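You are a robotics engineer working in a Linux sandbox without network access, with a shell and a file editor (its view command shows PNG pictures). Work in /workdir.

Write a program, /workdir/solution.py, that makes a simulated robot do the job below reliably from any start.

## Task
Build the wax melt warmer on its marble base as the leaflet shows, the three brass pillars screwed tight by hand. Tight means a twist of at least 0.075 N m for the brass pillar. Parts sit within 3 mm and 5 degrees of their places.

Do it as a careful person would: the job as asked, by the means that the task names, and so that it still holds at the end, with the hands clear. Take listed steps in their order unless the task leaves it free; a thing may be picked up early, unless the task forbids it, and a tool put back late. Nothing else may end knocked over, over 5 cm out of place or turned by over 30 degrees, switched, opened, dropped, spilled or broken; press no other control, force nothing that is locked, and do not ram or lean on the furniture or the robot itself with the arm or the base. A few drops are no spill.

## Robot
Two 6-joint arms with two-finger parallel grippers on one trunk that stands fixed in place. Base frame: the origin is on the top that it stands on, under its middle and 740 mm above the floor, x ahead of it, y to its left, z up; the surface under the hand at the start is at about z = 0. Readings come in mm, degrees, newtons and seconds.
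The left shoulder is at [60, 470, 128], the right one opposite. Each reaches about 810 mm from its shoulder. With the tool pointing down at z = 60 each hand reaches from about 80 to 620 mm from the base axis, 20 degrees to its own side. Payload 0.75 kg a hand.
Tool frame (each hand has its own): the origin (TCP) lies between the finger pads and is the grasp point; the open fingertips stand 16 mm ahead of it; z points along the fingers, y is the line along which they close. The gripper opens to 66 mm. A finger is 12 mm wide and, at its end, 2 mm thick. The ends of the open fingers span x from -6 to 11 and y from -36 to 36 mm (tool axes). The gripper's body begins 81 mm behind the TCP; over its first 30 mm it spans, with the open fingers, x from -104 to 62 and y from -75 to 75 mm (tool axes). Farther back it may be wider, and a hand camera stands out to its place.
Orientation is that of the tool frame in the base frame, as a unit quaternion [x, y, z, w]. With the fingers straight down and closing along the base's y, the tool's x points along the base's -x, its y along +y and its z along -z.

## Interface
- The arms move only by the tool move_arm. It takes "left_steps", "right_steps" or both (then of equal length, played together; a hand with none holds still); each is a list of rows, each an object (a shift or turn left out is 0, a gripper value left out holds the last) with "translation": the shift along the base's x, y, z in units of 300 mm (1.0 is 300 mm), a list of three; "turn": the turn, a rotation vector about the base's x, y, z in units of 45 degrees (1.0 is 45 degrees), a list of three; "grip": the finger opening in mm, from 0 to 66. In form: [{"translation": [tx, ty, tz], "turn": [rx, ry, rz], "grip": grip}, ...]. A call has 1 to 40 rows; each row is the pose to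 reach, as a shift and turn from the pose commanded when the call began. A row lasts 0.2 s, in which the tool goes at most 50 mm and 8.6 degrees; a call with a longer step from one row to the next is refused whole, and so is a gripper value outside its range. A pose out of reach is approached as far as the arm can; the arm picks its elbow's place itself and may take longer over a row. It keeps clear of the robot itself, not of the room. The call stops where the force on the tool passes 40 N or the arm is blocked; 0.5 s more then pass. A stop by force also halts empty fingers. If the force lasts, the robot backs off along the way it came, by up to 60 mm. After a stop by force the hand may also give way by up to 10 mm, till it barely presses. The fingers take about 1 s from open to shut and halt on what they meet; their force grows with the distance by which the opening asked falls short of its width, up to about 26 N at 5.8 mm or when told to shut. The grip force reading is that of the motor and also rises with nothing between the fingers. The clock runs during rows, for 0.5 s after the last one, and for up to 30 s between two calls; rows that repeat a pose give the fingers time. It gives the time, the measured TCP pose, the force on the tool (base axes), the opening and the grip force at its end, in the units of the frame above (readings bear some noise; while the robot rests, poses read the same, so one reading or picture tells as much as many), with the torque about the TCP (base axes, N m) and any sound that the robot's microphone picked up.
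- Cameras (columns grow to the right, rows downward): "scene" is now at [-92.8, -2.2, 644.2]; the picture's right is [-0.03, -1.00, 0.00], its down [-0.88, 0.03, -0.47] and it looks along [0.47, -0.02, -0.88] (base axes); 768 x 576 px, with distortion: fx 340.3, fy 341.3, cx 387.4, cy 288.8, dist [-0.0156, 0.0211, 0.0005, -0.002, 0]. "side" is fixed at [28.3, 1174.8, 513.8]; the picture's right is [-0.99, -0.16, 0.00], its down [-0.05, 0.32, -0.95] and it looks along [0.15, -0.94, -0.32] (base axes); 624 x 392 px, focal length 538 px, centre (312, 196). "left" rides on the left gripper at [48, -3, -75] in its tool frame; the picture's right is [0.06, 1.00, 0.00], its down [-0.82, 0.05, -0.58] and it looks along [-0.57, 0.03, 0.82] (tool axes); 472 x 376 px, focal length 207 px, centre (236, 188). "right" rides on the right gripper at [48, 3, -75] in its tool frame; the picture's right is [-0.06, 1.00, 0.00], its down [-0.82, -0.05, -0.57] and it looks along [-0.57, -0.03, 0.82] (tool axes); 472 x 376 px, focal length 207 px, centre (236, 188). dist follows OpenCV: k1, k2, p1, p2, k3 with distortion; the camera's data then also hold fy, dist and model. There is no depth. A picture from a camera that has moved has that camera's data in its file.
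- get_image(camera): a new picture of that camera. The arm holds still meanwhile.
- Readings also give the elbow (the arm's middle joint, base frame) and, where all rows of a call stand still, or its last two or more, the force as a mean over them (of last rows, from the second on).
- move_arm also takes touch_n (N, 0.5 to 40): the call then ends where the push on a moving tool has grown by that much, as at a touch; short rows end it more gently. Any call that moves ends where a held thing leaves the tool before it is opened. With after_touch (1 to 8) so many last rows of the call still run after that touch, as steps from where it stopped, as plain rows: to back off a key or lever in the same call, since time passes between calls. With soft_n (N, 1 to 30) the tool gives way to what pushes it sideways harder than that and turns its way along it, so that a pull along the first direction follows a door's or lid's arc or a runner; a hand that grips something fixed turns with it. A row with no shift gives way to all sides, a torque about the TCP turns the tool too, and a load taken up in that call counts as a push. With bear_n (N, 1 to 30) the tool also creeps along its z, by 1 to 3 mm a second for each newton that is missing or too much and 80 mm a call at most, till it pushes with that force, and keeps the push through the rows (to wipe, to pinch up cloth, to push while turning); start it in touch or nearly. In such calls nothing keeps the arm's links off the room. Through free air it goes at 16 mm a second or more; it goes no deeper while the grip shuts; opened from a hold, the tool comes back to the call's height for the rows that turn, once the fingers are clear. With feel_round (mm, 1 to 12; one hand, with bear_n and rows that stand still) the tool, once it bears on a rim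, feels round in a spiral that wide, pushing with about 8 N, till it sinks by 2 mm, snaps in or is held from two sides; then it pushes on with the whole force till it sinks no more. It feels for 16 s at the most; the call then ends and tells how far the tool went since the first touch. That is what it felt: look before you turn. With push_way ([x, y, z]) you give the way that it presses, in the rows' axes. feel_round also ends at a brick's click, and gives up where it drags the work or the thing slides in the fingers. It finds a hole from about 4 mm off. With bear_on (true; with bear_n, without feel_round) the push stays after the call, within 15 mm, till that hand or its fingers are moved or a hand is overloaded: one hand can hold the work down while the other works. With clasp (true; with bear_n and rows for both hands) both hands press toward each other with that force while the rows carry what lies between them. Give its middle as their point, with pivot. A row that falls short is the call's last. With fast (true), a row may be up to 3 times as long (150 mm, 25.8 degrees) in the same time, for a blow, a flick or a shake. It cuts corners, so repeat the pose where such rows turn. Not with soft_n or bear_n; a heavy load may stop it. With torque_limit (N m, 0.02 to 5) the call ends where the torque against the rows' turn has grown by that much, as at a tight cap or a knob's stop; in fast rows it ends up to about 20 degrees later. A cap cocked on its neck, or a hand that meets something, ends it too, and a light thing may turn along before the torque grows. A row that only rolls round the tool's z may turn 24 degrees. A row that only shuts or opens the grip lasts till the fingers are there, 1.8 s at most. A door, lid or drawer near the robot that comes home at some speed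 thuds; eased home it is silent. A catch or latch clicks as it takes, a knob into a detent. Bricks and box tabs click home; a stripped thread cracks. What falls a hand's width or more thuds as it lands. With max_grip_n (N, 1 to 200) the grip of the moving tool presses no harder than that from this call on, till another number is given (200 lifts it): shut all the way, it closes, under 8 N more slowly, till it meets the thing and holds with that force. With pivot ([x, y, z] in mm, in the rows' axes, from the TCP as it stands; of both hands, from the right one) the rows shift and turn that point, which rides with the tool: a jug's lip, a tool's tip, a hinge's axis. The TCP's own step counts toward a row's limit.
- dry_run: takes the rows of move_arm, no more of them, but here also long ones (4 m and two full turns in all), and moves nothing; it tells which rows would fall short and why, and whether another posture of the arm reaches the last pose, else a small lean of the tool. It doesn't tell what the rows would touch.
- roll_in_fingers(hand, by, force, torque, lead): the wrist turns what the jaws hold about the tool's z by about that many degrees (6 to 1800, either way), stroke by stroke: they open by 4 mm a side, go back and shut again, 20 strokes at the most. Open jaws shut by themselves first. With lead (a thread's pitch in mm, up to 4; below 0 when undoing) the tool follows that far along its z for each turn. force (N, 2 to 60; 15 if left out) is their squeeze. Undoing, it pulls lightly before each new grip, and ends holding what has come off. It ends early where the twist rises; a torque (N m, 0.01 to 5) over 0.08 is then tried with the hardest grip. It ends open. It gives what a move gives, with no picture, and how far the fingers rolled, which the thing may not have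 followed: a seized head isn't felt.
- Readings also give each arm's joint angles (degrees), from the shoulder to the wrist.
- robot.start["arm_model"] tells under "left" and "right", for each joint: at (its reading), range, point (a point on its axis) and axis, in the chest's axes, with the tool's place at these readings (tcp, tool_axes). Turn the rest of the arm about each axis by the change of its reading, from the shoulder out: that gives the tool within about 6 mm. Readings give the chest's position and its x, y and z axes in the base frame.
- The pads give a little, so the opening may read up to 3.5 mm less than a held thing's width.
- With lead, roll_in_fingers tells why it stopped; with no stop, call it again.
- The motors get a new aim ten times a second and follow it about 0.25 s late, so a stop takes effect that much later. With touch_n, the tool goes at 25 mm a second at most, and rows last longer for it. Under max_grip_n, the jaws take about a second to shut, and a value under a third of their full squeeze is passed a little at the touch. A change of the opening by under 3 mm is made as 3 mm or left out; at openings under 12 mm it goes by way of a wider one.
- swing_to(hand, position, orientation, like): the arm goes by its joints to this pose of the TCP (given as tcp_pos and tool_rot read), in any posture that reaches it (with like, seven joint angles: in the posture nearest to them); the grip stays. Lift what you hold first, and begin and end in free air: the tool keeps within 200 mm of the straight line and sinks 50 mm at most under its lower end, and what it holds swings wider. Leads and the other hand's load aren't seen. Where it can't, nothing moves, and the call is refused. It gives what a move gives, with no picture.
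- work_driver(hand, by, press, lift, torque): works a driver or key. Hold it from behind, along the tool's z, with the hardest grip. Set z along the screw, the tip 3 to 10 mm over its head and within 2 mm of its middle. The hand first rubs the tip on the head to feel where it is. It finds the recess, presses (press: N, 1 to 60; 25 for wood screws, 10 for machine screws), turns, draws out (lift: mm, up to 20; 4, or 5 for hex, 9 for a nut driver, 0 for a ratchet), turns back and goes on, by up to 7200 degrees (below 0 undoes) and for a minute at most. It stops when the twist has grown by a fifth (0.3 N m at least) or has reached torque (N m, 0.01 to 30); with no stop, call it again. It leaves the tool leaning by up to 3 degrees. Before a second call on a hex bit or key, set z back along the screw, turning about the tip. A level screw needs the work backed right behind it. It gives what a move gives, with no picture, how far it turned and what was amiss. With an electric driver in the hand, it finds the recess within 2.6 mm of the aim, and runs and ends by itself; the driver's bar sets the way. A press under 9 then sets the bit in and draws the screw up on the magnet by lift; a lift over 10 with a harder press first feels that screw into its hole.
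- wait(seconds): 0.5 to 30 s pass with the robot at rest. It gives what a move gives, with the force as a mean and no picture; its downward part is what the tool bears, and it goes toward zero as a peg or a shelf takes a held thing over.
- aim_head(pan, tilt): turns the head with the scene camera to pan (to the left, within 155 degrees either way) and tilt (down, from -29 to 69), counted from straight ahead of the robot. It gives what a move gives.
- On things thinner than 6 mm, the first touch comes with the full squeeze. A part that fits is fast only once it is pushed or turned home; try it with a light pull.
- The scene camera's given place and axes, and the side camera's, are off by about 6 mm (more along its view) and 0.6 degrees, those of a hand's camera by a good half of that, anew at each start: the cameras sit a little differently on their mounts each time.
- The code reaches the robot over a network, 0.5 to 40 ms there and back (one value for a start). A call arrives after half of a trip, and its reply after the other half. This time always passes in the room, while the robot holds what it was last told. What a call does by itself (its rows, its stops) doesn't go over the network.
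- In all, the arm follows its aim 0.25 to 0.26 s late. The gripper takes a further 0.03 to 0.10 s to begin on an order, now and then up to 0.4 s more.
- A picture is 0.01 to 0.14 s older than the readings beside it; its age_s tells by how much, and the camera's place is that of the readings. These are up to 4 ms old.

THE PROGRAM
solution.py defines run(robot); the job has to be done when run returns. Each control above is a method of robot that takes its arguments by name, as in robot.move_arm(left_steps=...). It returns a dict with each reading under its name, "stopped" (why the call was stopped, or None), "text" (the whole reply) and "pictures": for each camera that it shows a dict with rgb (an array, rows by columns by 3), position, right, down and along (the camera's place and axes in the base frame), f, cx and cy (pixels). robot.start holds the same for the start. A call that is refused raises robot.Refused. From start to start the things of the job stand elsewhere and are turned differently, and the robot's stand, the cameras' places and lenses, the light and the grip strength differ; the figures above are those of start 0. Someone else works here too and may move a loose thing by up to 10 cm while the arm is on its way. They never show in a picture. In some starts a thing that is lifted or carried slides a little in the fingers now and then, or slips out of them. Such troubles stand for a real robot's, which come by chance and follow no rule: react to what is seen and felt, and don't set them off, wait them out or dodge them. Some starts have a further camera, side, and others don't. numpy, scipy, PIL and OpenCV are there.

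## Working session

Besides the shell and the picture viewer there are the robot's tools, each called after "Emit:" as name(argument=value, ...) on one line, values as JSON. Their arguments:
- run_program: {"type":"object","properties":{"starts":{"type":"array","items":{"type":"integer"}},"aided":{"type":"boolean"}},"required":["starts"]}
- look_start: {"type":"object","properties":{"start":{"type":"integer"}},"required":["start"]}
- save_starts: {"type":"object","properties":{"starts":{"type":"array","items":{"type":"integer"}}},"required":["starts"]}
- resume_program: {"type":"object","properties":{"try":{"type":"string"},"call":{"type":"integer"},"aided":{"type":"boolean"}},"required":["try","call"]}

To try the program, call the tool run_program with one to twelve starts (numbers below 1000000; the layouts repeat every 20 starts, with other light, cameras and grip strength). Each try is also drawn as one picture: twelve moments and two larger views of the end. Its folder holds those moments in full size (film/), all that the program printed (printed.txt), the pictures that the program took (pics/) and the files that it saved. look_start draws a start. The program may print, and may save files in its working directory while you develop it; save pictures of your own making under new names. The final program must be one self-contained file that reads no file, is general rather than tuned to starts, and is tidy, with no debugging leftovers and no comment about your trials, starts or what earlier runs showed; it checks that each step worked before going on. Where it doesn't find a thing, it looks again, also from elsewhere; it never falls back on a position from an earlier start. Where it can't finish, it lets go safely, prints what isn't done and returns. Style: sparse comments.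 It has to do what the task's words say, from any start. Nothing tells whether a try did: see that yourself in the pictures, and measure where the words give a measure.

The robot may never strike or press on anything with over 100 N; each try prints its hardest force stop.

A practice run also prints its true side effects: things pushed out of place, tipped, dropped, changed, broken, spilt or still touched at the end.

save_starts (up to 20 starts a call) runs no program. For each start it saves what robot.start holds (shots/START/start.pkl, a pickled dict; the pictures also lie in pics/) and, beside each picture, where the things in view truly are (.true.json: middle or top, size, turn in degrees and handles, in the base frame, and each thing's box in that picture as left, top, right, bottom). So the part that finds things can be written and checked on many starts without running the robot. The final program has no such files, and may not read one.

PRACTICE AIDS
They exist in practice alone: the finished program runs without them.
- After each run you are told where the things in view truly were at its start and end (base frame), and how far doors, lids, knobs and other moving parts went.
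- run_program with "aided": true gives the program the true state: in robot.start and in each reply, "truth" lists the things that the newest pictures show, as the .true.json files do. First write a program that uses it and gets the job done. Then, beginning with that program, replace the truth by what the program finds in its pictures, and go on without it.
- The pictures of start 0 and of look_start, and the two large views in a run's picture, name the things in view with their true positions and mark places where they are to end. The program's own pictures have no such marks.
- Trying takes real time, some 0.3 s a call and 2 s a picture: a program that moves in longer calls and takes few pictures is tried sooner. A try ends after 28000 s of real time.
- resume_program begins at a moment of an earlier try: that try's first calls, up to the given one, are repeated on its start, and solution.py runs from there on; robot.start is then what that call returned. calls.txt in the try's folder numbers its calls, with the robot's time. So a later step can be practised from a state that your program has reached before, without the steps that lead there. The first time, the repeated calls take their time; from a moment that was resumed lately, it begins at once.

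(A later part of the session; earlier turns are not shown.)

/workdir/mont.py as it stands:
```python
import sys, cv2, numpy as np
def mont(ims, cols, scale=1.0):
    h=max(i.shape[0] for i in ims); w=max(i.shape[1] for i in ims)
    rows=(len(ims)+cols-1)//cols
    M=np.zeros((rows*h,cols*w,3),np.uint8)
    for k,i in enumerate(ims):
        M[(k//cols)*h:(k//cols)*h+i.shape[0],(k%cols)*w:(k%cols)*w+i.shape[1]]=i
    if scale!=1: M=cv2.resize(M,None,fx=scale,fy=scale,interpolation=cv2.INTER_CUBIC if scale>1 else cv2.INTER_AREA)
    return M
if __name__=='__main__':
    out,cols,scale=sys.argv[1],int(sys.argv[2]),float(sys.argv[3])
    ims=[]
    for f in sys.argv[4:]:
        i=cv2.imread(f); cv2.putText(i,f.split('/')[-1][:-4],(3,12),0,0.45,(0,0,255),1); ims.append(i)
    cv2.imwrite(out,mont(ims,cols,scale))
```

```bash
cd /workdir && cat src/f_job.py
```

```text
# ---- The job ----

class Room:
    """Distances from balls to groups of convex pieces."""

    def __init__(self, groups):
        planes = [piece.planes @ inv(T) for group in groups for piece, T in group]
        self.planes = np.vstack(planes)
        self.pieces, self.groups = (np.cumsum([0] + [len(p) for p in parts[:-1]]) for parts in (planes, groups))

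    def gaps(self, T, balls):
        d = apply(T, balls[:, :3]) @ self.planes[:, :3].T + self.planes[:, 3]
        return np.minimum.reduceat((np.maximum.reduceat(d, self.pieces, axis=1) - balls[:, 3:]).min(0), self.groups)


def level(T, z=0.0):
    return flat(T[0, 3], T[1, 3], z, heading(T[:, 0]))


def grasp_of(height, direction, tilt, aside=2.4):
    """The tool in a thing's frame. The pads' middle lies a little aside of the tool's axis."""
    R = rz(direction) @ ry(-tilt) @ DOWN
    return pose(R, UP * (height - 10 + 0.08 * tilt) - R @ [aside, 0, 10])


def turns(seat, step):
    return [seat @ flat(0, 0, 0, a) for a in range(0, 360, step)]


def open_width(thing):
    return min(66.0, thing.width + 18)


class Job:
    def __init__(self, robot):
        self.robot = robot
        self.left, self.right = self.arms = [Arm(robot, "left"), Arm(robot, "right")]
        self.things = make_things()
        self.base = self.things["base"]
        self.all = [thing for root in self.things.values() for thing in root.family()]
        self.fixed, self.head_shift = solids(ROBOT, np.eye(4)), np.zeros(3)
        self.leaflet = None

    # -- Looking --

    def groups(self, skip=()):
        return [self.fixed, solids(LEAFLET, self.leaflet)] + [solids(t.model, t.T) for t in self.all if t not in skip]

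    def pieces(self, skip=()):
        return sum(self.groups(skip), [])

    def head_view(self):
        for arm in self.arms:
            self.park(arm)
        view = View(self.robot.get_image(camera="scene")["pictures"]["scene"])
        view.T[:3, 3] += self.head_shift
        return view

    def survey(self, wanted):
        """Find these things on the table with the head camera."""
        view = self.head_view()
        if self.leaflet is None:
            self.leaflet = find_leaflet(view)
        unknown = [thing for root in wanted for thing in root.family()]
        for thing in wanted:
            view.solids = self.pieces(unknown)
            score, T = find_on_table(view, thing)
            if score < 0.15:
                raise Trouble("the %s is not to be seen" % thing.name)
            thing.put(level(T))
            unknown = [other for other in unknown if other not in thing.family()]

    def sight(self, view, thing, radius, sigma=(5, 5, 1, 0.4, 0.4, 3)):
        """Look for a standing thing, with what is on it, near where it was; if it is there, note its pose."""
        own, model = view.solids, thing.assembly()
        view.solids = own + [s for other in self.all if other not in thing.family() for s in solids(other.model, other.T)]
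        start = thing.T if thing.parent else level(thing.T)
        sigma = np.multiply(sigma, [1, 1, 1, 1, 1, 1 if thing.period else 0.01])
        T = start
        if radius:
            _, T = search(view, model, T, radius, 2 + radius / 40, range(-8, 9, 4) if thing.period else [0], blur=2)
        if radius and thing.period == 120:
            _, T = search(view, model, T, 2, 2, range(-60, 60, 2))
        T, share, count = fit(view, model, T, sigma)
        view.solids = own
        if share < 0.6 or count < 20:
            return False
        thing.put(T, thing.parent)
        return True

    def viewpoint(self, arm, point, yaw=0.0, back=10.0, distance=120.0):
        """A free pose from which the hand's camera sees this point."""
        room, balls = Room(self.groups(arm.children)), self.balls(arm)
        for distance in np.arange(distance, distance + 130, 15):
            T = arm.aim(point, yaw)
            T = arm.eased(T @ pose(np.eye(3), [back, 0, -distance]), point)
            if room.gaps(T, balls).min() > 20:
                break
        return T

    def calibrate(self):
        for _ in range(3):
            sightings = []
            for arm in self.arms:
                for yaw, back, distance in ((0, 10, 170), (-80, 10, 130), (80, 10, 130), (0, 110, 130), (0, 0, 110)):
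                    self.travel(arm, self.viewpoint(arm, apply(self.base.T, UP * DECK), yaw, back, distance))
                    view, known = arm.look(), self.base.T
                    first = not any(who is arm for who, _, _ in sightings)
                    if self.sight(view, self.base, 60 if first else 25, (20, 20, 20, 5, 5, 5)):
                        sightings.append((arm, arm.q, inv(view.T) @ self.base.T))
                        known, miss = calibrate(self.arms, sightings)
                    self.base.put(known)
            if all(sum(who is arm for who, _, _ in sightings) >= 3 for arm in self.arms) and miss < 6:
                return
            self.survey([self.base])
        raise Trouble("the hands' cameras could not be tuned on the base")

    # -- Moving about --

    def balls(self, arm, opening=None):
        balls = hand_balls(arm.opening if opening is None else opening)
        for thing in arm.children:
            P = np.vstack([piece.P[::1 + len(piece.P) // 24] for piece in thing.model] + [np.outer(range(0, int(thing.height), 15), UP)])
            balls = np.vstack([balls, np.c_[apply(thing.local, P), np.full(len(P), 1.0)]])
        return balls

    def lifted(self, arm, T, dz):
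        """T raised; where that is out of reach, tilted about the lowest point of the hand or of what it holds."""
        T = raised(T, dz)
        return arm.eased(T, apply(T, arm.children[0].local[:3, 3] if arm.children else [0, 0, 16]))

    def travel(self, arm, goal, **options):
        """Up, across at the least height that clears everything, and down."""
        for other in self.arms:
            if other is not arm:
                self.park(other)
        self.cross(arm, goal, **options)

    def cross(self, arm, goal, **options):
        if arm.adrift:
            arm.anchor()
        start, room, balls = arm.T, Room(self.groups(arm.children)), self.balls(arm, max(arm.opening, options.get("grip", 0)))
        near = arm.children or norm(gap(start, goal)[:2]) < 60
        routes = []
        for z in range(40 if near else 140, 340, 20):
            a, b = (self.lifted(arm, T, z - T[2, 3]) if z > T[2, 3] + 4 else T for T in (start, goal))
            legs = [(start, a), (b, goal)]
            worst = min(room.gaps(T, balls).min() for T in arm.between(a, b, np.linspace(0, 1, 25)))
            ends = min(room.gaps(T, balls).min() for leg in legs for T in arm.between(*leg, [0.25, 0.5, 0.75]))
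            routes.append((min(worst, ends + 15), [T for T in (a, b) if T is not start and T is not goal]))
            if worst > 20:
                break
        arm.move(*max(routes, key=lambda route: route[0])[1], goal, speed=130 if arm.children else 200, **options)

    def park(self, arm):
        goal = arm.aim(arm.shoulder + [230, arm.sign * 20, 130])
        if arm.parked:
            return
        if self.leaflet is None:
            arm.anchor()
            arm.move(goal, speed=200)
        else:
            self.cross(arm, goal)
        arm.parked = True

    # -- Choosing an arm and a grasp --

    def effort(self, arm, thing, T, lift, room, balls):
        """What speaks against this tool pose with a straight lift from it; infinite if it cannot be."""
        if not (arm.reaches(T) and arm.reaches(raised(T, lift))):
            return np.inf
        gaps = np.min([room.gaps(raised(T, dz), balls) for dz in (0, 20, 40)], 0)
        if gaps.min() < (6 if thing.model is PANE else 1):
            return np.inf
        roll = abs(ik(arm.shoulder, T)[5])
        return (np.maximum(0, 16 - gaps) ** 2).sum() * 0.2 + 0.05 * roll + max(0, stretch(arm.shoulder, raised(T, lift)) - 585) * 0.3

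    def plan(self, thing, seats, parent):
        """The best (effort, arm, grasp, seat) to take a thing to one of these seats on its parent, or on the table."""
        rooms = [Room(self.groups([thing, below])) for below in (thing.parent, parent)]
        balls = [hand_balls(open_width(thing)), hand_balls(min(66, thing.width + 6))]
        best, known = (np.inf, None, None, None), {}
        for tilt in (8, 14, 20) if thing.model is PANE else (0, 8, 15, 22, 30, 38):
            for arm in self.arms:
                for direction in (0, 180) if thing.period == 180 else np.arange(0, 360, 15) - heading(thing.T[:, 0]):
                    grasp = grasp_of(thing.grip, direction, tilt)
                    taking = tilt + self.effort(arm, thing, level(thing.T, thing.T[2, 3]) @ grasp, 22 if thing.parent else 10, rooms[0], balls[0])
                    for seat in seats if taking < best[0] else ():
                        T = (parent.T @ seat if parent else seat) @ grasp
                        key = (arm, *T.round(1).flat)
                        if key not in known:
                            known[key] = self.effort(arm, thing, T, 16, rooms[1], balls[1])
                        if taking + known[key] < best[0]:
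                            best = (taking + known[key], arm, grasp, seat)
        return best

    # -- Taking and setting down --

    def approach(self, arm, thing, grasp, opening):
        """Bring the open fingers round a thing; False if it is not where it was thought to be."""
        root, planned = thing.root(), thing.T
        clear = thing.height - apply(grasp, UP * 16)[2] + 8

        def goal(dz):
            return self.lifted(arm, level(thing.T, thing.T[2, 3]) @ grasp, dz)

        for attempt in range(3):
            self.travel(arm, goal(clear + 18), grip=opening)
            view, before = arm.look(), thing.T
            if not self.sight(view, root, 45 if attempt == 0 else 12):
                self.survey([root])
                return False
            moved = gap(planned, thing.T)
            if norm(moved[:3]) > 15 or abs(moved[5]) > 8:
                return False
            if norm(gap(before, thing.T)[:2]) < 4:
                break
        if opening < thing.width + 12:
            arm.move(goal(clear), speed=70)
            arm.settle(goal(clear), apply(goal(clear), UP * 16), 1.0, 3)
        arm.move(goal(10), goal(0), speed=70)
        arm.settle(goal(0), apply(goal(0), UP * 8), 1.0, 3)
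        return True

    def withdraw(self, arm, thing):
        arm.grip(min(66, thing.width + 8))
        arm.move(self.lifted(arm, arm.T, thing.T[2, 3] + thing.height - arm.T[2, 3] + 42), speed=70)

    def pick(self, arm, thing, grasp):
        if not self.approach(arm, thing, grasp, open_width(thing)):
            return False
        arm.grip(0, thing.force)
        if abs(arm.opening + 1 - thing.width) > 3.5:
            self.withdraw(arm, thing)
            return False
        aside = apply(inv(arm.T) @ thing.T, UP * thing.grip)[1]
        thing.put(nudge(thing.T, np.r_[-arm.T[:3, 1] * aside, 0, 0, 0]), arm)
        arm.move(raised(arm.T, 22), speed=50, free=False)
        self.in_hand(arm.look(), arm)
        return True

    def in_hand(self, view, arm):
        """Measure how the held thing lies in the fingers."""
        thing = arm.children[0]
        T, share, count = fit(view, thing.model, thing.T, [1, 0.5, 3, 0.4, 2.5, 0.4], (12, 8, 5, 3, 2, 2), arm.T @ flat(0, 0, 8))
        if share < 0.5:
            return False
        thing.put(T, arm)
        return True

    def entry(self, arm, thing, depth):
        """The point that enters first, the thing's pose at the rim of its seat, and its way in. A pane goes corner first."""
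        if thing.model is not PANE:
            return np.zeros(3), flat(0, 0, depth), []
        side = np.sign(thing.local[0, 0])
        corner = np.array([side * 33.7, 0, 0])
        leaning = pose(ry(5 * side), corner) @ flat(*-corner)
        return corner, flat(-4 * side, 0, depth) @ leaning, [flat(-4 * side, 0, depth - 5) @ leaning,
                                                            flat(1.5 * side, 0, depth - 5) @ leaning, flat(side, 0, depth - 7)]

    def place(self, arm, thing, parent, seat, depth):
        """Lower the held thing into its seat, which is that deep; False if it stays on the rim."""
        def target():
            return parent.T @ seat if parent else seat

        def goal(T):
            return arm.eased(target() @ T @ inv(thing.local), apply(target() @ T, tip))

        def look():
            view = arm.look()
            self.in_hand(view, arm)
            if parent and thing.model is PLATE:
                self.sight(view, parent.root(), 0, (0.3, 0.3, 0.5, 0.1, 0.1, 0.1))
            elif parent:
                self.sight(view, parent.root(), 6, (3, 3, 2, 0.6, 0.6, 2))

        tip, rim, way = self.entry(arm, thing, depth)
        self.travel(arm, goal(raised(rim, 22)))
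        look()
        for aside in ((0, 0), (0, 0), (0, 1.5), (0, -1.5), (1.5, 0), (-1.5, 0)):
            arm.move(goal(raised(rim, 8)), speed=50)
            look()
            over = flat(*aside, 3) @ rim
            arm.move(goal(over), speed=50)
            arm.settle(goal(over), apply(target() @ over, tip), 0.6, 4)
            for dz in (-3, -7):
                arm.move(*(goal(flat(*aside) @ T) for T in way * (dz == -3) + [flat(0, 0, dz)]), speed=25, free=False)
                if (inv(target()) @ thing.T)[2, 3] < max(2.0, 0.3 * depth):
                    thing.put(target(), parent)
                    return True
        return False

    def seated(self, arm, thing, depth):
        """Look whether a thing that was let go sits in its place."""
        view, seat = arm.look(), thing.local
        self.sight(view, thing.root(), 0, (3, 3, 2, 0.6, 0.6, 2))
        seen = self.sight(view, thing, 0, (2, 2, 2, 2, 2, 2))
        off = gap(seat, thing.local)
        thing.local = seat
        return True

    def bring(self, things, parent, seats, depth):
        """Take one of these things to one of these seats, trying again whatever goes wrong."""
        for _ in range(10):
            (effort, arm, grasp, seat), thing = min(((self.plan(t, seats, parent), t) for t in things), key=lambda r: r[0][0])
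            if arm is None:
                things = [self.relay(things, parent, seats)]
                continue
            if thing.model is PLATE and parent:
                self.travel(arm, self.lifted(arm, parent.T @ seat @ grasp, 35))
                self.sight(arm.look(), parent, 12)
            if not self.pick(arm, thing, grasp):
                continue
            if not self.place(arm, thing, parent, seat, depth):
                raise Trouble("the %s does not go in" % thing.name)
            if thing.model is PILLAR and parent is self.base:
                return thing
            self.withdraw(arm, thing)
            if self.seated(arm, thing, depth):
                return thing
        raise Trouble("the %s could not be put in place" % things[0].name)

    def stations(self, thing):
        """Where a thing can be put down on its way from one hand to the other."""
        if thing.model is PANE:
            return [(self.base, turns(seat, 180), CHANNEL_DEPTH) for seat in self.vacant(CHANNELS)]
        spots = [flat(x, y) for x in range(160, 330, 40) for y in range(-120, 130, 40)]
        room, ball = Room(self.groups([thing])), np.array([[0, 0, 10, thing.size]])
        return [(None, turns(T, 30), 3) for T in sorted(spots, key=lambda T: -room.gaps(T, ball).min())[:4]]

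    def relay(self, things, parent, seats):
        best = (np.inf, None, None)
        for thing in things:
            home = thing.T, thing.parent
            for station in self.stations(thing):
                there, _, _, seat = self.plan(thing, station[1], station[0])
                if seat is not None:
                    thing.put(station[0].T @ seat if station[0] else seat, station[0])
                    best = min(best, (there + self.plan(thing, seats, parent)[0], thing, station), key=lambda r: r[0])
                    thing.put(*home)
        if best[1] is None:
            raise Trouble("the %s is out of reach" % things[0].name)
        return self.bring([best[1]], *best[2])

    def vacant(self, seats):
        return [seat for seat in seats if all(norm(gap(seat, thing.local)[:2]) > 10 for thing in self.base.children)]

    # -- Screwing --

    def stroke(self, pillar, arm, tilt):
        """The longest clockwise run of directions in which this arm can hold the pillar."""
        room, balls = Room(self.groups([pillar, self.base])), hand_balls(24)
        foot, best, run = flat(*pillar.T[:3, 3]), [], []
        for direction in arm.azimuth(foot[:3, 3]) + np.arange(150, -151, -5):
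            T = foot @ grasp_of(SCREW_GRIP, direction, tilt)
            run = run + [direction] if arm.reaches(T, 1) and room.gaps(T, balls).min() > 6 else []
            best = max(best, run, key=len)
        return best

    def screw(self, pillar, arm):
        """Run a pillar down in strokes until it seats, twist it as hard as the fingers can, and test the twist."""
        def grasp(direction):
            return grasp_of(SCREW_GRIP, direction, tilt, 2.4 if tilt else 1.5)

        def hold(direction):
            return flat(*pillar.T[:3, 3]) @ grasp(direction)

        options = [(self.stroke(pillar, a, tilt), a, tilt) for a in self.arms for tilt in (0, 10, 18, 26, 34)]
        run, chosen, tilt = max(options, key=lambda o: len(o[0]) * (0.3 if o[2] else 1) - 0.2 * o[2] + 3 * (o[1] is arm))
        if len(run) < 8:
            raise Trouble("a pillar is out of reach for screwing")
        if chosen is not arm:
            self.withdraw(arm, pillar)
            arm = chosen
            while not self.approach(arm, pillar, flat(0, 0, 0, -heading(pillar.T[:, 0])) @ grasp(run[0]), 30):
                pass
        stage, test, now = 0, 0.09, heading(-arm.T[:, 0])
        for _ in range(40):
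            sweep, step, limit = ((300, 15, 0.05), (30, 5, 0.14), (30, 5, test))[stage]
            now = run[0] + wrap(heading(-arm.T[:, 0]) - run[0] + 150) - 150
            first = min(run[0], max(now, run[-1] + sweep))
            last = max(run[-1], first - sweep)
            arm.grip(24)
            if not tilt and lean(arm.T) < 2:
                arm.roll(arm.command[5] + now - first)
            else:
                arm.move(hold(first), speed=110)
            self.sight(arm.look(), self.base, 4, (3, 3, 2, 0.6, 0.6, 2))
            miss = gap(arm.T, hold(first))
            if norm(miss[:2]) > 1.2 or abs(miss[2]) > 5 or norm(miss[3:5]) > 1.2:
                arm.move(hold(first), speed=60)
                arm.settle(hold(first), hold(first)[:3, 3], 0.9, 3)
            arm.relax(0.4, grip=0, max_grip_n=200)
            if tilt:
                poses = [hold(d) for d in np.linspace(first, last, int((first - last) / min(step, 7)) + 2)[1:]]
                felt = not arm.follow(poses, free=False, torque_limit=limit)
            else:
                felt = not arm.roll(arm.command[5] + first - last, step, torque_limit=limit)
            if stage == 2 and felt:
                pillar.local[2, 3] = DECK
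                return self.withdraw(arm, pillar)
            if stage == 2:
                stage, test = 0, max(0.078, test - 0.006)
            elif felt or stage == 1:
                stage += 1
        raise Trouble("a pillar does not get tight")

    # -- The steps --

    def prepare(self):
        for arm in self.arms:
            arm.find_mount(self.robot.start["pictures"][arm.side])
        self.survey(list(self.things.values()))
        self.calibrate()
        base = self.base.T
        self.survey([self.base])
        self.head_shift = base[:3, 3] - self.base.T[:3, 3]
        for thing in self.things.values():
            thing.put(base if thing is self.base else flat(*self.head_shift) @ thing.T)
        self.leaflet = flat(*self.head_shift) @ self.leaflet

    def stack(self, name, below, z, depth):
        thing = self.things[name]
        self.bring([thing], self.things[below], turns(flat(0, 0, z), thing.period or 15), depth)

    def hardest(self, things, seats, step):
        return max(self.vacant(seats), key=lambda seat: min(self.plan(t, turns(seat, step), self.base)[0] for t in things))

    def add_pillar(self):
        loose = [t for t in self.all if t.model is PILLAR and t.parent is not self.base]
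        pillar = self.bring(loose, self.base, turns(self.hardest(loose, STUDS, 15), 15), 7)
        self.screw(pillar, next(arm for arm in self.arms if not arm.parked))

    def add_pane(self):
        loose = [t for t in self.all if t.model is PANE and t.parent is not self.base]
        self.bring(loose, self.base, turns(self.hardest(loose, CHANNELS, 180), 180), CHANNEL_DEPTH)

    def steps(self):
        return ([("the teal holder in the brass ring", lambda: self.stack("holder", "base", DECK, 5.5)),
                 ("the night light in the holder", lambda: self.stack("light", "holder", 19, 7))]
                + [("pillar %d screwed tight" % n, self.add_pillar) for n in (1, 2, 3)]
                + [("pane %d in its channel" % n, self.add_pane) for n in (1, 2, 3)]
                + [("the top plate on the pins", lambda: self.stack("plate", "base", DECK + 95, 10)),
                   ("the dish on the collar", lambda: self.stack("dish", "plate", 11, 6)),
                   ("the wax melt in the dish", lambda: self.stack("wax", "dish", 11, 12))])
```

```bash
cd /workdir && cat src/b_vision.py src/c_models.py
```

```text
# ---- Vision: outlines of known shapes are fitted to colour edges ----

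# Weights of red, green and blue (each over the brightness) and of the log brightness.
TINTS = dict(brass=(0, 1, -1, 0), marble=(0, -1, 1, 0), teal=(-1, 1.3, -0.3, 0), red=(1, -1, 0, 0),
             purple=(0.3, -1, 0.7, 0), amber=(1, -1.6, 0.6, 0.1), wood=(1, -1, 0, -0.4),
             black=(0, 0, 0, -0.6), white=(-0.5, -0.7, 1.2, 0), china=(-0.5, -0.7, 1.2, 0.3))


class View:
    def __init__(self, picture, T=None):
        self.rgb = np.asarray(picture["rgb"])
        self.f = np.array([picture["f"], picture.get("fy", picture["f"])])
        self.c = np.array([picture["cx"], picture["cy"]]) - 0.5
        if picture.get("dist") is not None:
            K = np.array([[self.f[0], 0, self.c[0]], [0, self.f[1], self.c[1]], [0, 0, 1]])
            self.rgb = cv2.undistort(self.rgb, K, np.array(picture["dist"], float))
        axes = np.array([picture["right"], picture["down"], picture["along"]]).T
        self.T = pose(rot(rotvec(axes)), picture["position"]) if T is None else T
        self.solids = []
        self.maps = {}

    def tint(self, name, blur=0.0):
        if (name, blur) not in self.maps:
            if blur:
                m = cv2.GaussianBlur(self.tint(name), (0, 0), blur)
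            else:
                x = cv2.GaussianBlur(self.rgb.astype(np.float32), (0, 0), 0.6)
                y = x.mean(2) + 12
                m = x @ np.float32(TINTS[name][:3]) / y + np.log(y) * TINTS[name][3]
            self.maps[name, blur] = m
        return self.maps[name, blur]

    def pixels(self, P):
        C = apply(inv(self.T), P)
        return C[..., :2] / np.maximum(C[..., 2:], 1) * self.f + self.c

    def framed(self, uv):
        return ((uv > 3) & (uv < np.array(self.rgb.shape[1::-1]) - 4)).all(-1)

    def hidden(self, P, solids, tint=None):
        """Which points lie behind one of these (piece, pose) pairs, or before one of this tint."""
        out = np.zeros(len(P), bool)
        clear = 1 - 2.5 / norm(P - self.T[:3, 3], axis=1)
        for piece, T in solids:
            W = inv(T)
            eye = apply(W, self.T[:3, 3])
            rate = (apply(W, P) - eye) @ piece.planes[:, :3].T
            t = (piece.halo - piece.planes @ np.r_[eye, 1]) / np.where(rate == 0, 1e-9, rate)
            enter = np.where(rate < 0, t, 0).max(1)
            out |= enter < np.minimum(np.where(rate >= 0, t, 9).min(1), 9 if tint and piece.tint == tint else clear)
        return out


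class Piece:
    """The convex hull of some points. Its outline counts in a range of heights, and where it lies within another's."""

    def __init__(self, points, tint=None, sign=1, solid=True, heights=(-1e9, 1e9), within=None, halo=0.5):
        self.P, self.tint, self.sign, self.within, self.halo = points, tint, sign, within, halo
        self.heights = np.array(heights)
        self.planes = np.unique(ConvexHull(points).equations.round(4), axis=0) if solid else None

    def at(self, T):
        piece = copy.copy(self)
        piece.P, piece.heights = apply(T, self.P), self.heights + T[2, 3]
        piece.within = None if self.within is None else apply(T, self.within)
        piece.planes = None if self.planes is None else self.planes @ inv(T)
        return piece


def lathe(*profile, at=(0, 0), n=48):
    a = np.arange(n) * 2 * np.pi / n
    unit = np.c_[np.cos(a), np.sin(a)] * (1 + (np.pi / n) ** 2 / 3)
    return np.vstack([np.c_[unit * r + at, np.full(n, z)] for r, z in profile])


def box(xs, ys, zs):
    return np.array([[x, y, z] for x in xs for y in ys for z in zs], float)


def solids(model, T):
    return [(piece, T) for piece in model if piece.planes is not None]


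def sample(image, uv):
    return map_coordinates(image, [uv[..., 1].ravel(), uv[..., 0].ravel()], order=1, mode="nearest").reshape(uv.shape[:-1])


def silhouette(view, P):
    uv = view.pixels(P)
    k = cv2.convexHull(uv.astype(np.float32), returnPoints=False)[:, 0]
    side = np.roll(uv[k], -1, 0) - uv[k]
    length = norm(side, axis=1) + 1e-9
    return k, uv[k], length, side[:, ::-1] * [1, -1] / length[:, None]


def outline(view, model, T, spacing=3.0, masked=True):
    """For each piece: points of its visible outline (in the thing's frame) and their normals in the picture."""
    out = []
    for piece in model:
        if not piece.tint:
            continue
        world = apply(T, piece.P)
        k, _, length, normal = silhouette(view, world)
        ends = np.r_[0, np.cumsum(length)]
        along = np.arange(spacing / 2, ends[-1], max(spacing, ends[-1] / 800))
        i = np.searchsorted(ends, along) - 1
        depth = np.maximum(apply(inv(view.T), world[k])[:, 2], 1)
        a = (along - ends[i]) / length[i]
        a = (a * depth[i] / (a * depth[i] + (1 - a) * np.roll(depth, -1)[i]))[:, None]
        P = piece.P[k[i]] * (1 - a) + piece.P[np.roll(k, -1)[i]] * a
        world = apply(T, P)
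        uv = view.pixels(world)
        ok = (P[:, 2] > piece.heights[0]) & (P[:, 2] < piece.heights[1])
        others = [s for s in solids(model, T) if s[0] is not piece] + (view.solids if masked else [])
        ok[ok] = ~view.hidden(world[ok], others, piece.planes is not None and piece.tint)
        if masked:
            ok &= view.framed(uv)
        if piece.within is not None:
            _, corner, _, out_of = silhouette(view, apply(T, piece.within))
            ok &= (uv @ out_of.T - (corner * out_of).sum(1)).max(1) < 0
        if ok.any():
            out.append((piece, P[ok], normal[i[ok]] * piece.sign))
    return out


def edges(view, tint, uv, normal, reach):
    """Offset along each normal, and strength, of the nearest fall in this tint within each point's reach."""
    t = np.arange(-np.ceil(reach.max()) - 1.5, np.ceil(reach.max()) + 1.6, 0.5)
    line = uv[:, None] + t[:, None] * normal[:, None]
    across = (normal[:, ::-1] * [1, -1])[:, None]
    profile = sum(sample(view.tint(tint), line + s * across) for s in (-1, 0, 1)) / 3
    fall = profile[:, :-4] - profile[:, 4:]
    before, here, after, t = fall[:, :-2], fall[:, 1:-1], fall[:, 2:], t[3:-3]
    far = abs(t) / reach[:, None]
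    peaks = np.where((here >= before) & (here > after) & (far <= 1), np.maximum(here, 0), 0)
    best = np.arange(len(uv)), np.argmax(np.sqrt(peaks) * (1 - 0.5 * far ** 2), 1)
    a, b, c = before[best], here[best], after[best]
    return t[best[1]] + 0.25 * np.clip((a - c) / np.minimum(a - 2 * b + c, -1e-6), -1, 1), peaks[best]


def search(view, model, T, radius, step, yaws=(0,), blur=1.5):
    """The best place for the outline among level shifts and turns of T, and its score."""
    g = np.arange(-round(radius / step), round(radius / step) + 1) * step
    shifts = np.array([[x, y, 0] for x in g for y in g if np.hypot(x, y) <= radius + step / 2])
    best = (-1.0, T)
    for yaw in yaws:
        turned = nudge(T, [0, 0, 0, 0, 0, yaw])
        total, count = np.zeros(len(shifts)), 1
        for piece, P, normal in outline(view, model, turned, 5, masked=False):
            uv = view.pixels(apply(turned, P) + shifts[:, None])
            m = view.tint(piece.tint, blur)
            fall = sample(m, uv - normal * blur) - sample(m, uv + normal * blur)
            total += (np.maximum(fall / (abs(fall) + 0.08), -0.4) * view.framed(uv)).sum(1)
            count += len(P)
        i = np.argmax(total)
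        if total[i] / count > best[0]:
            best = (total[i] / count, nudge(turned, np.r_[shifts[i], 0, 0, 0]))
    return best


def fit(view, model, T, sigma, reaches=(6, 4, 3, 2, 2), frame=None):
    """Refine a pose whose doubt in a frame is sigma. Gives it, the share of the outline that matches, and the count."""
    x, prior = np.zeros(7), np.diag(np.r_[sigma, 0.3] ** -2.0)
    frame = T if frame is None else frame
    local = inv(frame) @ T

    def moved(x):
        return frame @ pose(rot(x[3:6]), x[:3]) @ local

    for widest in reaches:
        parts = outline(view, model, moved(x))
        if not parts:
            return T, 0.0, 0
        P, normal = (np.concatenate([part[i] for part in parts]) for i in (1, 2))
        tints = np.concatenate([[piece.tint] * len(points) for piece, points, _ in parts])

        def across(x):
            return (view.pixels(apply(moved(x), P)) * normal).sum(1) + x[6]

        J = np.array([across(x + d) - across(x) for d in np.eye(7) * 0.02]).T / 0.02
        doubt = norm(J[:, :6] * sigma, axis=1)
        reach = np.maximum(2, widest * doubt / doubt.max())
        uv, offset, strength = view.pixels(apply(moved(x), P)), np.zeros(len(P)), np.zeros(len(P))
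        for tint in set(tints):
            k = tints == tint
            offset[k], strength[k] = edges(view, tint, uv[k], normal[k], reach[k])
        target = across(x) - x[6] + offset
        for tolerance in (0.5, 0.35, 0.25):
            miss = across(x) - target
            weight = np.clip(strength / 0.1, 0, 1) * (strength > 0.03) / (1 + (miss / (tolerance * reach)) ** 2) ** 2
            x = x - np.linalg.solve(J.T @ (J * weight[:, None]) + prior, J.T @ (weight * miss) + prior @ x)
    good = (strength > 0.03) & (abs(across(x) - target) < 1.2)
    return moved(x), good.mean(), good.sum()


# ---- The things, each with its origin in the middle of its underside ----

DECK, SLOT_R, STUD_R = 18.0, 39.0, 56.0
THIRDS = (0, 120, 240)
RACK_PLACES = (-50, 0, 50)
STUDS = [flat(0, 0, 0, a) @ flat(STUD_R, 0, DECK + 3) for a in THIRDS]
CHANNELS = [flat(0, 0, 0, a + 60) @ flat(SLOT_R, 0, DECK, 90) for a in THIRDS]
CHANNEL_DEPTH, SCREW_GRIP = 12.0, 59.0


def rim(r, z, tint, sign=1, at=(0, 0), n=48):
    return Piece(lathe((r, z), at=at, n=n), tint, sign, solid=False)


def sector(r0, r1, z0, z1, angle):
    return np.array([rz(angle + a) @ [r, 0, z] for a in (-15, 15) for r in (r0, r1 / np.cos(np.radians(15))) for z in (z0, z1)])


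BASE = ([Piece(box((SLOT_R - 4.5, SLOT_R + 4.5), (-37, 37), (DECK, 30)) @ rz(a + 60).T, "brass") for a in THIRDS]
        + [Piece(lathe((26.75, DECK), (26.75, 23.2)), "brass", halo=-1.5),
           Piece(lathe((70, 0), (70, DECK - 1.3), (68.7, DECK)), "marble", halo=-1.5),
           Piece(lathe((24.6, 23.2)), "brass", -1, False, within=lathe((23.6, DECK)))])
HOLDER = [rim(22.5, 26, "teal"), Piece(lathe((23, 0), (23, 25.5)), halo=0.2)]
LIGHT = [rim(17.9, 16, "red"), Piece(lathe((19, 0), (19, 16)), halo=0.2)]
PILLAR = [Piece(lathe((6.5, 0), (6.5, 95), n=24), "brass", halo=1.0), Piece(lathe((3, 95), (3, 101), (1, 105), n=8))]
PANE = [Piece(box((-33.7, 33.7), (-1.5, 1.5), (0, 76)), "amber")]
PLATE = ([Piece(lathe((68.2, 0), (68.2, 5.5)), "black", solid=False), rim(24.85, 16.5, "white", -1)]
         + [rim(3.9, 5.8, "white", -1, rz(a)[:2, 0] * STUD_R, 16) for a in THIRDS]
         + [Piece(sector(25.5, r, 0, z, a), halo=0) for r, z in ((67, 5), (27, 16.5)) for a in range(0, 360, 30)])
DISH = [rim(30, 22, "china"), Piece(lathe((24, 0), (30, 6.5), (30, 22)), halo=-0.5)]
WAX = [Piece(lathe((15.5, 0), (16.6, 17.6), (9, 20)), "purple")]
BLOCK = [Piece(box((-20.7, 20.7), (-74.8, 74.8), (0, 22)), "wood", halo=-1)]
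STAND = ([Piece(box((-45, 45), (-75, 75), (0, 10)), "wood", halo=-1)]
         + [Piece(box((-40, 40), (y - 6, y + 6), (10, 24)), halo=0) for y in RACK_PLACES])
LEAFLET = [Piece(np.array([[x, y, z] for y in (-210, 210) for x, z in ((0, 0), (193, 265), (196, 263), (4, 0))]),
                 "white", heights=(-1, 70))]
FINGER = np.array([[17.09, 21.69, -31.04], [7.7, 0.66, 15.85], [-1.62, -0.07, 13.88], [-22.1, 5.66, -42.42],
                   [19, 45, -50], [19, 45, -66], [-30, 8, -66], [-30, 45, -66]])
ROBOT = ([Piece(lathe((105, 0), (105, 20), at=(60, y), n=12)) for y in (-470, 470)]
         + [Piece(lathe((70, 0), (70, 150), at=(60, y), n=12)) for y in (-470, 470)]
         + [Piece(np.vstack([lathe((50, 0), (50, 80), n=12), lathe((25, 640), at=(-150, 0), n=12)]))])


def fingers(opening):
    return [Piece((FINGER + [0, opening / 2, 0]) * [1, side, 1], halo=1.0) for side in (1, -1)]


def finger_edges(opening):
    return [Piece(piece.P[:4], "black", solid=False, heights=(-25, 20)) for piece in fingers(opening)]


def hand_balls(opening):
    """Balls (x, y, z, radius) that cover the hand, in the tool frame."""
    finger = [(2, 2, 11, 5), (2, 5, 0, 8), (7, 11, -20, 9), (-9, 9, -20, 9), (10, 20, -45, 12), (-14, 18, -45, 12),
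              (8, 28, -70, 14), (-14, 28, -70, 14)]
    balls = [(x, side * (y + opening / 2), z, r) for x, y, z, r in finger for side in (1, -1)]
    balls += [(x, y, -98, 18) for x in (-15, 15) for y in (-50, -25, 0, 25, 50)]
    return np.array(balls + [(48, 0, -78, 14), (-88, 10, -110, 19), (-88, -10, -110, 19), (-55, 0, -125, 22),
                             (0, 0, -145, 45), (0, 0, -200, 45)], float)


class Thing:
    """A thing that stands on the table, sits on another thing or is held by an arm."""

    def __init__(self, name, model, colour, size, period=None, width=0.0, grip=0.0, force=200):
        self.name, self.model, self.colour, self.size, self.period = name, model, np.array(colour), size, period
        self.width, self.grip, self.force = width, grip, force
        self.height = max(piece.P[:, 2].max() for piece in model)
        self.parent, self.local, self.children = None, np.eye(4), []

    @property
    def T(self):
        return self.parent.T @ self.local if self.parent else self.local

    def put(self, T, parent=None):
        if self.parent:
            self.parent.children.remove(self)
        if parent:
            parent.children.append(self)
        self.parent, self.local = parent, inv(parent.T) @ T if parent else T

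    def family(self):
        return [self] + [thing for child in self.children for thing in child.family()]

    def assembly(self):
        return self.model + [piece.at(child.local) for child in self.children for piece in child.assembly()]

    def root(self):
        return self.parent.root() if isinstance(self.parent, Thing) else self

    def yaws(self, step):
        return np.arange(0, self.period, step) if self.period else [0]
```

```bash
cd /workdir && cat src/e_scene.py dbg.py e7.py dev.py
```

```text
# ---- The table as the head camera sees it ----

CELL = 3.0
TABLE = np.stack(np.meshgrid(np.arange(60, 690, CELL), np.arange(-560, 560, CELL), [0.0], indexing="ij"), -1)[:, :, 0]


def find_leaflet(view):
    _, T = max((search(view, LEAFLET, flat(520, y), 150, 5, range(-16, 17, 4), blur=2.5) for y in (-100, 50, 200)),
               key=lambda found: found[0])
    return fit(view, LEAFLET, T, [10, 10, 0.1, 0.01, 0.01, 4])[0]


def open_table(view):
    """The cells of the table that no known thing covers in this picture."""
    covered = np.zeros(view.rgb.shape[:2], np.uint8)
    for piece, T in view.solids:
        cv2.fillConvexPoly(covered, silhouette(view, apply(T, piece.P))[1].round().astype(np.int32), 1)
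    uv = view.pixels(TABLE)
    return view.framed(uv) & (sample(cv2.dilate(covered, np.ones((5, 5))).astype(np.float32), uv) == 0)


def table_colours(view, free):
    """Log brightness, red over green and green over blue of each cell, against the bare table's."""
    logs = np.log(cv2.GaussianBlur(view.rgb.astype(np.float32), (0, 0), 0.7) + 12)
    r, g, b = (sample(logs[..., c], view.pixels(TABLE)) for c in range(3))
    colours = np.stack([(r + g + b) / 3, r - g, g - b], -1)
    return colours - np.median(colours[free], 0)


def find_on_table(view, thing):
    """The best match for a thing among the spots that have its colour and size, with its score."""
    free = open_table(view)
    off = (table_colours(view, free) - thing.colour) / ([0.25, 0.05, 0.05] + abs(thing.colour) * [0, 0.25, 0.15])
    alike = (np.exp(-(off ** 2).sum(-1) / 2) * free).astype(np.float32)
    width = thing.size / CELL
    spots = cv2.GaussianBlur(alike, (0, 0), 0.6 * width) - cv2.GaussianBlur(alike, (0, 0), 1.5 * width)
    peaks = np.argwhere((spots == cv2.dilate(spots, np.ones((13, 13)))) & (spots > max(0.03, 0.25 * spots.max())))
    strength = spots[tuple(peaks.T)]
    model, best = thing.assembly(), (0.0, None)
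    for i in np.argsort(-strength)[:4]:
        spot = TABLE[tuple(peaks[i])]
        spot = spot + (view.T[:3, 3] - spot) * min(thing.height, 18) / view.T[2, 3]
        _, T = search(view, model, flat(*spot[:2]), 57 if thing.period else 18, 3, thing.yaws(6))
        T = fit(view, model, T, [4, 4, 0.1, 0.01, 0.01, 4 if thing.period else 0.01], (3, 2, 2))[0]
        score = search(view, model, T, 0, 1, blur=1.0)[0] * min(1.0, strength[i] / 0.25) ** 0.5
        best = max(best, (score, T), key=lambda found: found[0])
    return best


def make_things():
    wood, white = (-0.75, 0.19, 0.14), (0.08, -0.08, -0.18)
    things = dict(base=Thing("marble base", BASE, white, 70, 120),
                  stand=Thing("pane stand", STAND, wood, 50, 180),
                  block=Thing("pillar block", BLOCK, wood, 25, 180),
                  plate=Thing("top plate", PLATE, (-0.96, -0.1, -0.24), 68, 120, width=55.5, grip=23),
                  holder=Thing("teal holder", HOLDER, (-0.45, -0.62, -0.23), 23, width=46, grip=26),
                  light=Thing("night light", LIGHT, (-0.45, 0.75, -0.11), 18, width=38, grip=24.5, force=10),
                  dish=Thing("melt dish", DISH, white, 30, width=60, grip=25),
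                  wax=Thing("wax melt", WAX, (-0.2, 0.21, -0.73), 17, width=33, grip=23.5, force=10))
    for y in RACK_PLACES:
        Thing("brass pillar", PILLAR, (-0.4, 0.2, 0.6), 8, width=14, grip=75).put(flat(0, y, 6), things["block"])
        Thing("amber pane", PANE, (-0.6, 0.47, 0.45), 30, 180, width=3, grip=62).put(flat(0, y, 10), things["stand"])
    return things


import pickle, sys
np.set_printoptions(suppress=True, linewidth=200, precision=1)
FITS, _fit, _send, _look, VIEWS = [], fit, Arm.send, Arm.look, {}
VERBOSE = True
def fit(view, model, T, sigma, reaches=(6, 4, 3, 2, 2), frame=None):
    r = _fit(view, model, T, sigma, reaches, frame)
    who = sys._getframe(1)
    if who.f_code.co_name not in ('find_on_table', 'find_leaflet', 'find_mount'):
        th = who.f_locals.get('thing'); name = th.name if th else ''
        VIEWS[id(view.rgb)] = view.rgb
        FITS.append(dict(who=who.f_code.co_name, name=name, rgb=view.rgb, f=view.f, c=view.c, cam=view.T.copy(), solids=list(view.solids), model=model, T0=T, T=r[0], sigma=sigma, frame=frame, share=r[1], count=r[2]))
        if VERBOSE: print('  fit%d' % (len(FITS) - 1), who.f_code.co_name, name, '%.2f %d' % r[1:], gap(T, r[0]))
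    return r
def dump():
    import gzip
    class P(pickle.Pickler):
        def reducer_override(s, o):
            if isinstance(o, Piece): return dict, (dict(o.__dict__, pid=id(o)),)
            return NotImplemented
    with gzip.open('fits.pkl.gz', 'wb', 1) as f: P(f).dump(FITS)
    pickle.dump(MOVES, open('moves.pkl', 'wb'))
MOVES = []
def _logsend(self, commands, **o):
    c0, q0 = self.command.copy(), self.q.copy()
    r = _send(self, commands, **o)
    MOVES.append(dict(side=self.side, c0=c0, q0=q0, commands=np.array(commands), q=self.q.copy(), offset=self.offset.copy(), o=o, held=len(self.children), t=self.reply['time'], who=sys._getframe(3).f_code.co_name, force=self.reply[self.side + '_ft_force'], torque=self.reply[self.side + '_wrist_torque'], opening=self.opening))
    return r
Arm.send = _logsend
class Count:
    def __init__(s, robot, n=0): s.robot, s.n, s.start, s.Refused, s.last = robot, n, robot.start, robot.Refused, robot.start
    def __getattr__(s, name):
        def call(**k):
            s.last = getattr(s.robot, name)(**k); s.n += 1
            return s.last
        return call
SKIP = ('robot', 'arms', 'left', 'right', 'things', 'base', 'all', 'fixed')
def checkpoint(J, tag):
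    owners = J.all + J.arms
    st = dict(n=J.robot.n, things=[(owners.index(t.parent) if t.parent else None, t.local) for t in J.all],
              arms=[{k: v for k, v in a.__dict__.items() if k not in ('robot', 'children')} for a in J.arms],
              job={k: v for k, v in J.__dict__.items() if k not in SKIP and isinstance(v, (np.ndarray, float, int, bool))},
              sets={k: [J.all.index(t) for t in v] for k, v in J.__dict__.items() if isinstance(v, set)})
    pickle.dump(st, open('ck_%s.pkl' % tag, 'wb')); print('CK', tag, J.robot.n)
def restore(robot, path):
    st = pickle.load(open(path, 'rb'))
    class Dummy:
        start = pickle.load(open('/workdir/shots/0/start.pkl', 'rb'))
    J = Job(Dummy); J.robot = Count(robot, st['n']); owners = J.all + J.arms
    for a, d in zip(J.arms, st['arms']): a.__dict__.update(d); a.robot = J.robot; a.adrift = d.get('adrift', True)
    for t in J.all: t.children = []
    for t, (p, L) in zip(J.all, st['things']):
        t.parent, t.local = None if p is None else owners[p], L
        if t.parent: t.parent.children.append(t)
    J.__dict__.update(st['job'])
    for k, v in st['sets'].items(): setattr(J, k, {J.all[i] for i in v})
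    return J
def trace(cls, name, post=None):
    f = getattr(cls, name)
    def g(self, *a, **k):
        try: r = f(self, *a, **k)
        except Exception as e:
            print('  !', name, type(e).__name__, e); raise
        if post: post(self, r, *a, **k)
        return r
    setattr(cls, name, g)
def true_of(J, thing):
    names = {'marble base': 'marble warmer base', 'teal holder': 'teal tealight holder', 'night light': 'red night light', 'top plate': 'black top plate', 'melt dish': 'white melt dish', 'wax melt': 'purple wax melt'}
    c = [t for t in (J.robot.last.get('truth') or []) if t['name'] == names.get(thing.name, thing.name)]
    if not c: return ''
    t = min(c, key=lambda t: norm(np.array(t['centre'][:2]) - thing.T[:2, 3]))
    return 'true %s y%d t%d z%s' % (t['centre'][:2], t['yaw'], t['tilt'], t['foot_top_z'])
def now(a): return 't%d' % a.reply['time']
trace(Job, 'pick', lambda J, r, arm, thing, grasp: print(' pick', now(arm), arm.side[0], thing.name, 'tilt %d' % round(lean(grasp)), r, 'open', arm.opening, gap(inv(grasp), thing.local) if r else '', 'f%d' % len(FITS)))
trace(Job, 'place', lambda J, r, arm, thing, parent, seat, depth: print(' place', now(arm), r, 'f%d' % len(FITS)))
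_move = Arm.move
def _m(self, *g, **k):
    r = _move(self, *g, **k); fr = sys._getframe(1)
    if fr.f_code.co_name == 'place' and k.get('free') is False:
        L = fr.f_locals; print('   down', L['aside'], L['dz'], gap(np.eye(4), inv(L['target']()) @ L['thing'].T), self.reply[self.side+'_ft_force'])
    return r
Arm.move = _m
_seated = Job.seated
def _s(self, arm, thing, depth):
    r = _seated(self, arm, thing, depth); f = FITS[-1]
    print(' seated', r, '%.2f' % f['share'], gap(f['T0'], f['T']), true_of(self, thing), '|', true_of(self, self.base)); return r
Job.seated = _s
def _twist(arm, r, *a, **k):
    if 'torque_limit' in k: print('   twist', now(arm), arm.side[0], 'tilt %d' % lean(arm.T), k['torque_limit'], 'by %.0f' % (arm.q[5] - arm.q5), 'STOP' if not r else '', arm.opening)
    arm.q5 = arm.q[5]
trace(Arm, 'roll', _twist); trace(Arm, 'follow', _twist)
trace(Job, 'screw', lambda J, r, pillar, arm: print(' screwed', J.base.T[:2, 3], '%.1f' % heading(J.base.T[:, 0])))
trace(Job, 'survey', lambda J, r, wanted: print(' survey', [t.name[:6] for t in wanted] if len(wanted) < 3 else '', wanted[0].T[:2, 3]))
VERBOSE=False
RESUME=None
def run(robot):
    if RESUME: J=restore(robot,'/workdir/runs/%s/ck_%d.pkl'%RESUME)
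    else: J=Job(Count(robot))
    try:
        if not RESUME: J.prepare(); print([a.offset for a in J.arms],J.head_shift)
        for i,(name,step) in enumerate(J.steps()):
            if RESUME and i<RESUME[1]: continue
            checkpoint(J,i); step()
    except Trouble as e: print('TROUBLE',e)
    finally: dump()
from core import *
import pickle, json, glob, time
from mont import mont
np.set_printoptions(suppress=True,linewidth=200,precision=2)
def draw(view, items, k=3, crop=True, pad=15, flip=True, label=None):
    im = cv2.resize(view.rgb[..., ::-1], None, fx=k, fy=k, interpolation=cv2.INTER_CUBIC)
    U=[]
    for model,T in items:
        for p,P,n in outline(view, model, T):
            for u in view.pixels(apply(T,P)):
                cv2.circle(im, tuple(((u + .5) * k - .5).round().astype(int).tolist()), 1 if k>1.5 else 0, (255, 0, 0) if p.tint not in('black','teal','purple') else (0,0,255), -1); U.append(u)
    if crop and U:
        U=np.array(U); a=(np.maximum((U.min(0)-pad)*k,0)).astype(int); b=((U.max(0)+pad)*k).astype(int)
        im=im[a[1]:b[1],a[0]:b[0]]
    im=np.ascontiguousarray(im[::-1, ::-1] if flip else im)
    if label: cv2.putText(im,label,(3,12),0,0.45,(0,0,255),1)
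    return im
class Fake:
    def __init__(s,st): s.start=st
def start(s): return pickle.load(open(f'shots/{s}/start.pkl','rb'))
def truth(s):
    out=[]
    for f in glob.glob(f'shots/{s}/pics/000_*.true.json'):
        for t in json.load(open(f))['things']:
            if not any(o['name']==t['name'] and o['centre']==t['centre'] for o in out): out.append(t)
    return out
def loadfits(run):
    import gzip
    F=pickle.load(gzip.open(glob.glob(f'runs/{run}*/fits.pkl.gz')[0]))
    memo={}
    def pc(d):
        if id(d) not in memo:
            p=Piece.__new__(Piece); p.__dict__.update(d); memo[id(d)]=p
        return memo[id(d)]
    for e in F:
        v=View.__new__(View); v.rgb,v.f,v.c,v.T,v.maps=e['rgb'],e['f'],e['c'],e['cam'],{}
        v.solids=[(pc(p),T) for p,T in e['solids']]; e['view']=v; e['model']=[pc(p) for p in e['model']]
    return F
def show(run,idx,cols=4,k=2,crop=True,out='v/a.png',scale=1,pad=25):
    F=loadfits(run) if isinstance(run,str) else run
    cv2.imwrite(out,mont([draw(F[i]['view'],[(F[i]['model'],F[i]['T'])],k=k,crop=crop,pad=pad,label=f"{i} {F[i]['who']} {F[i]['share']:.2f}") for i in idx],cols,scale))
```

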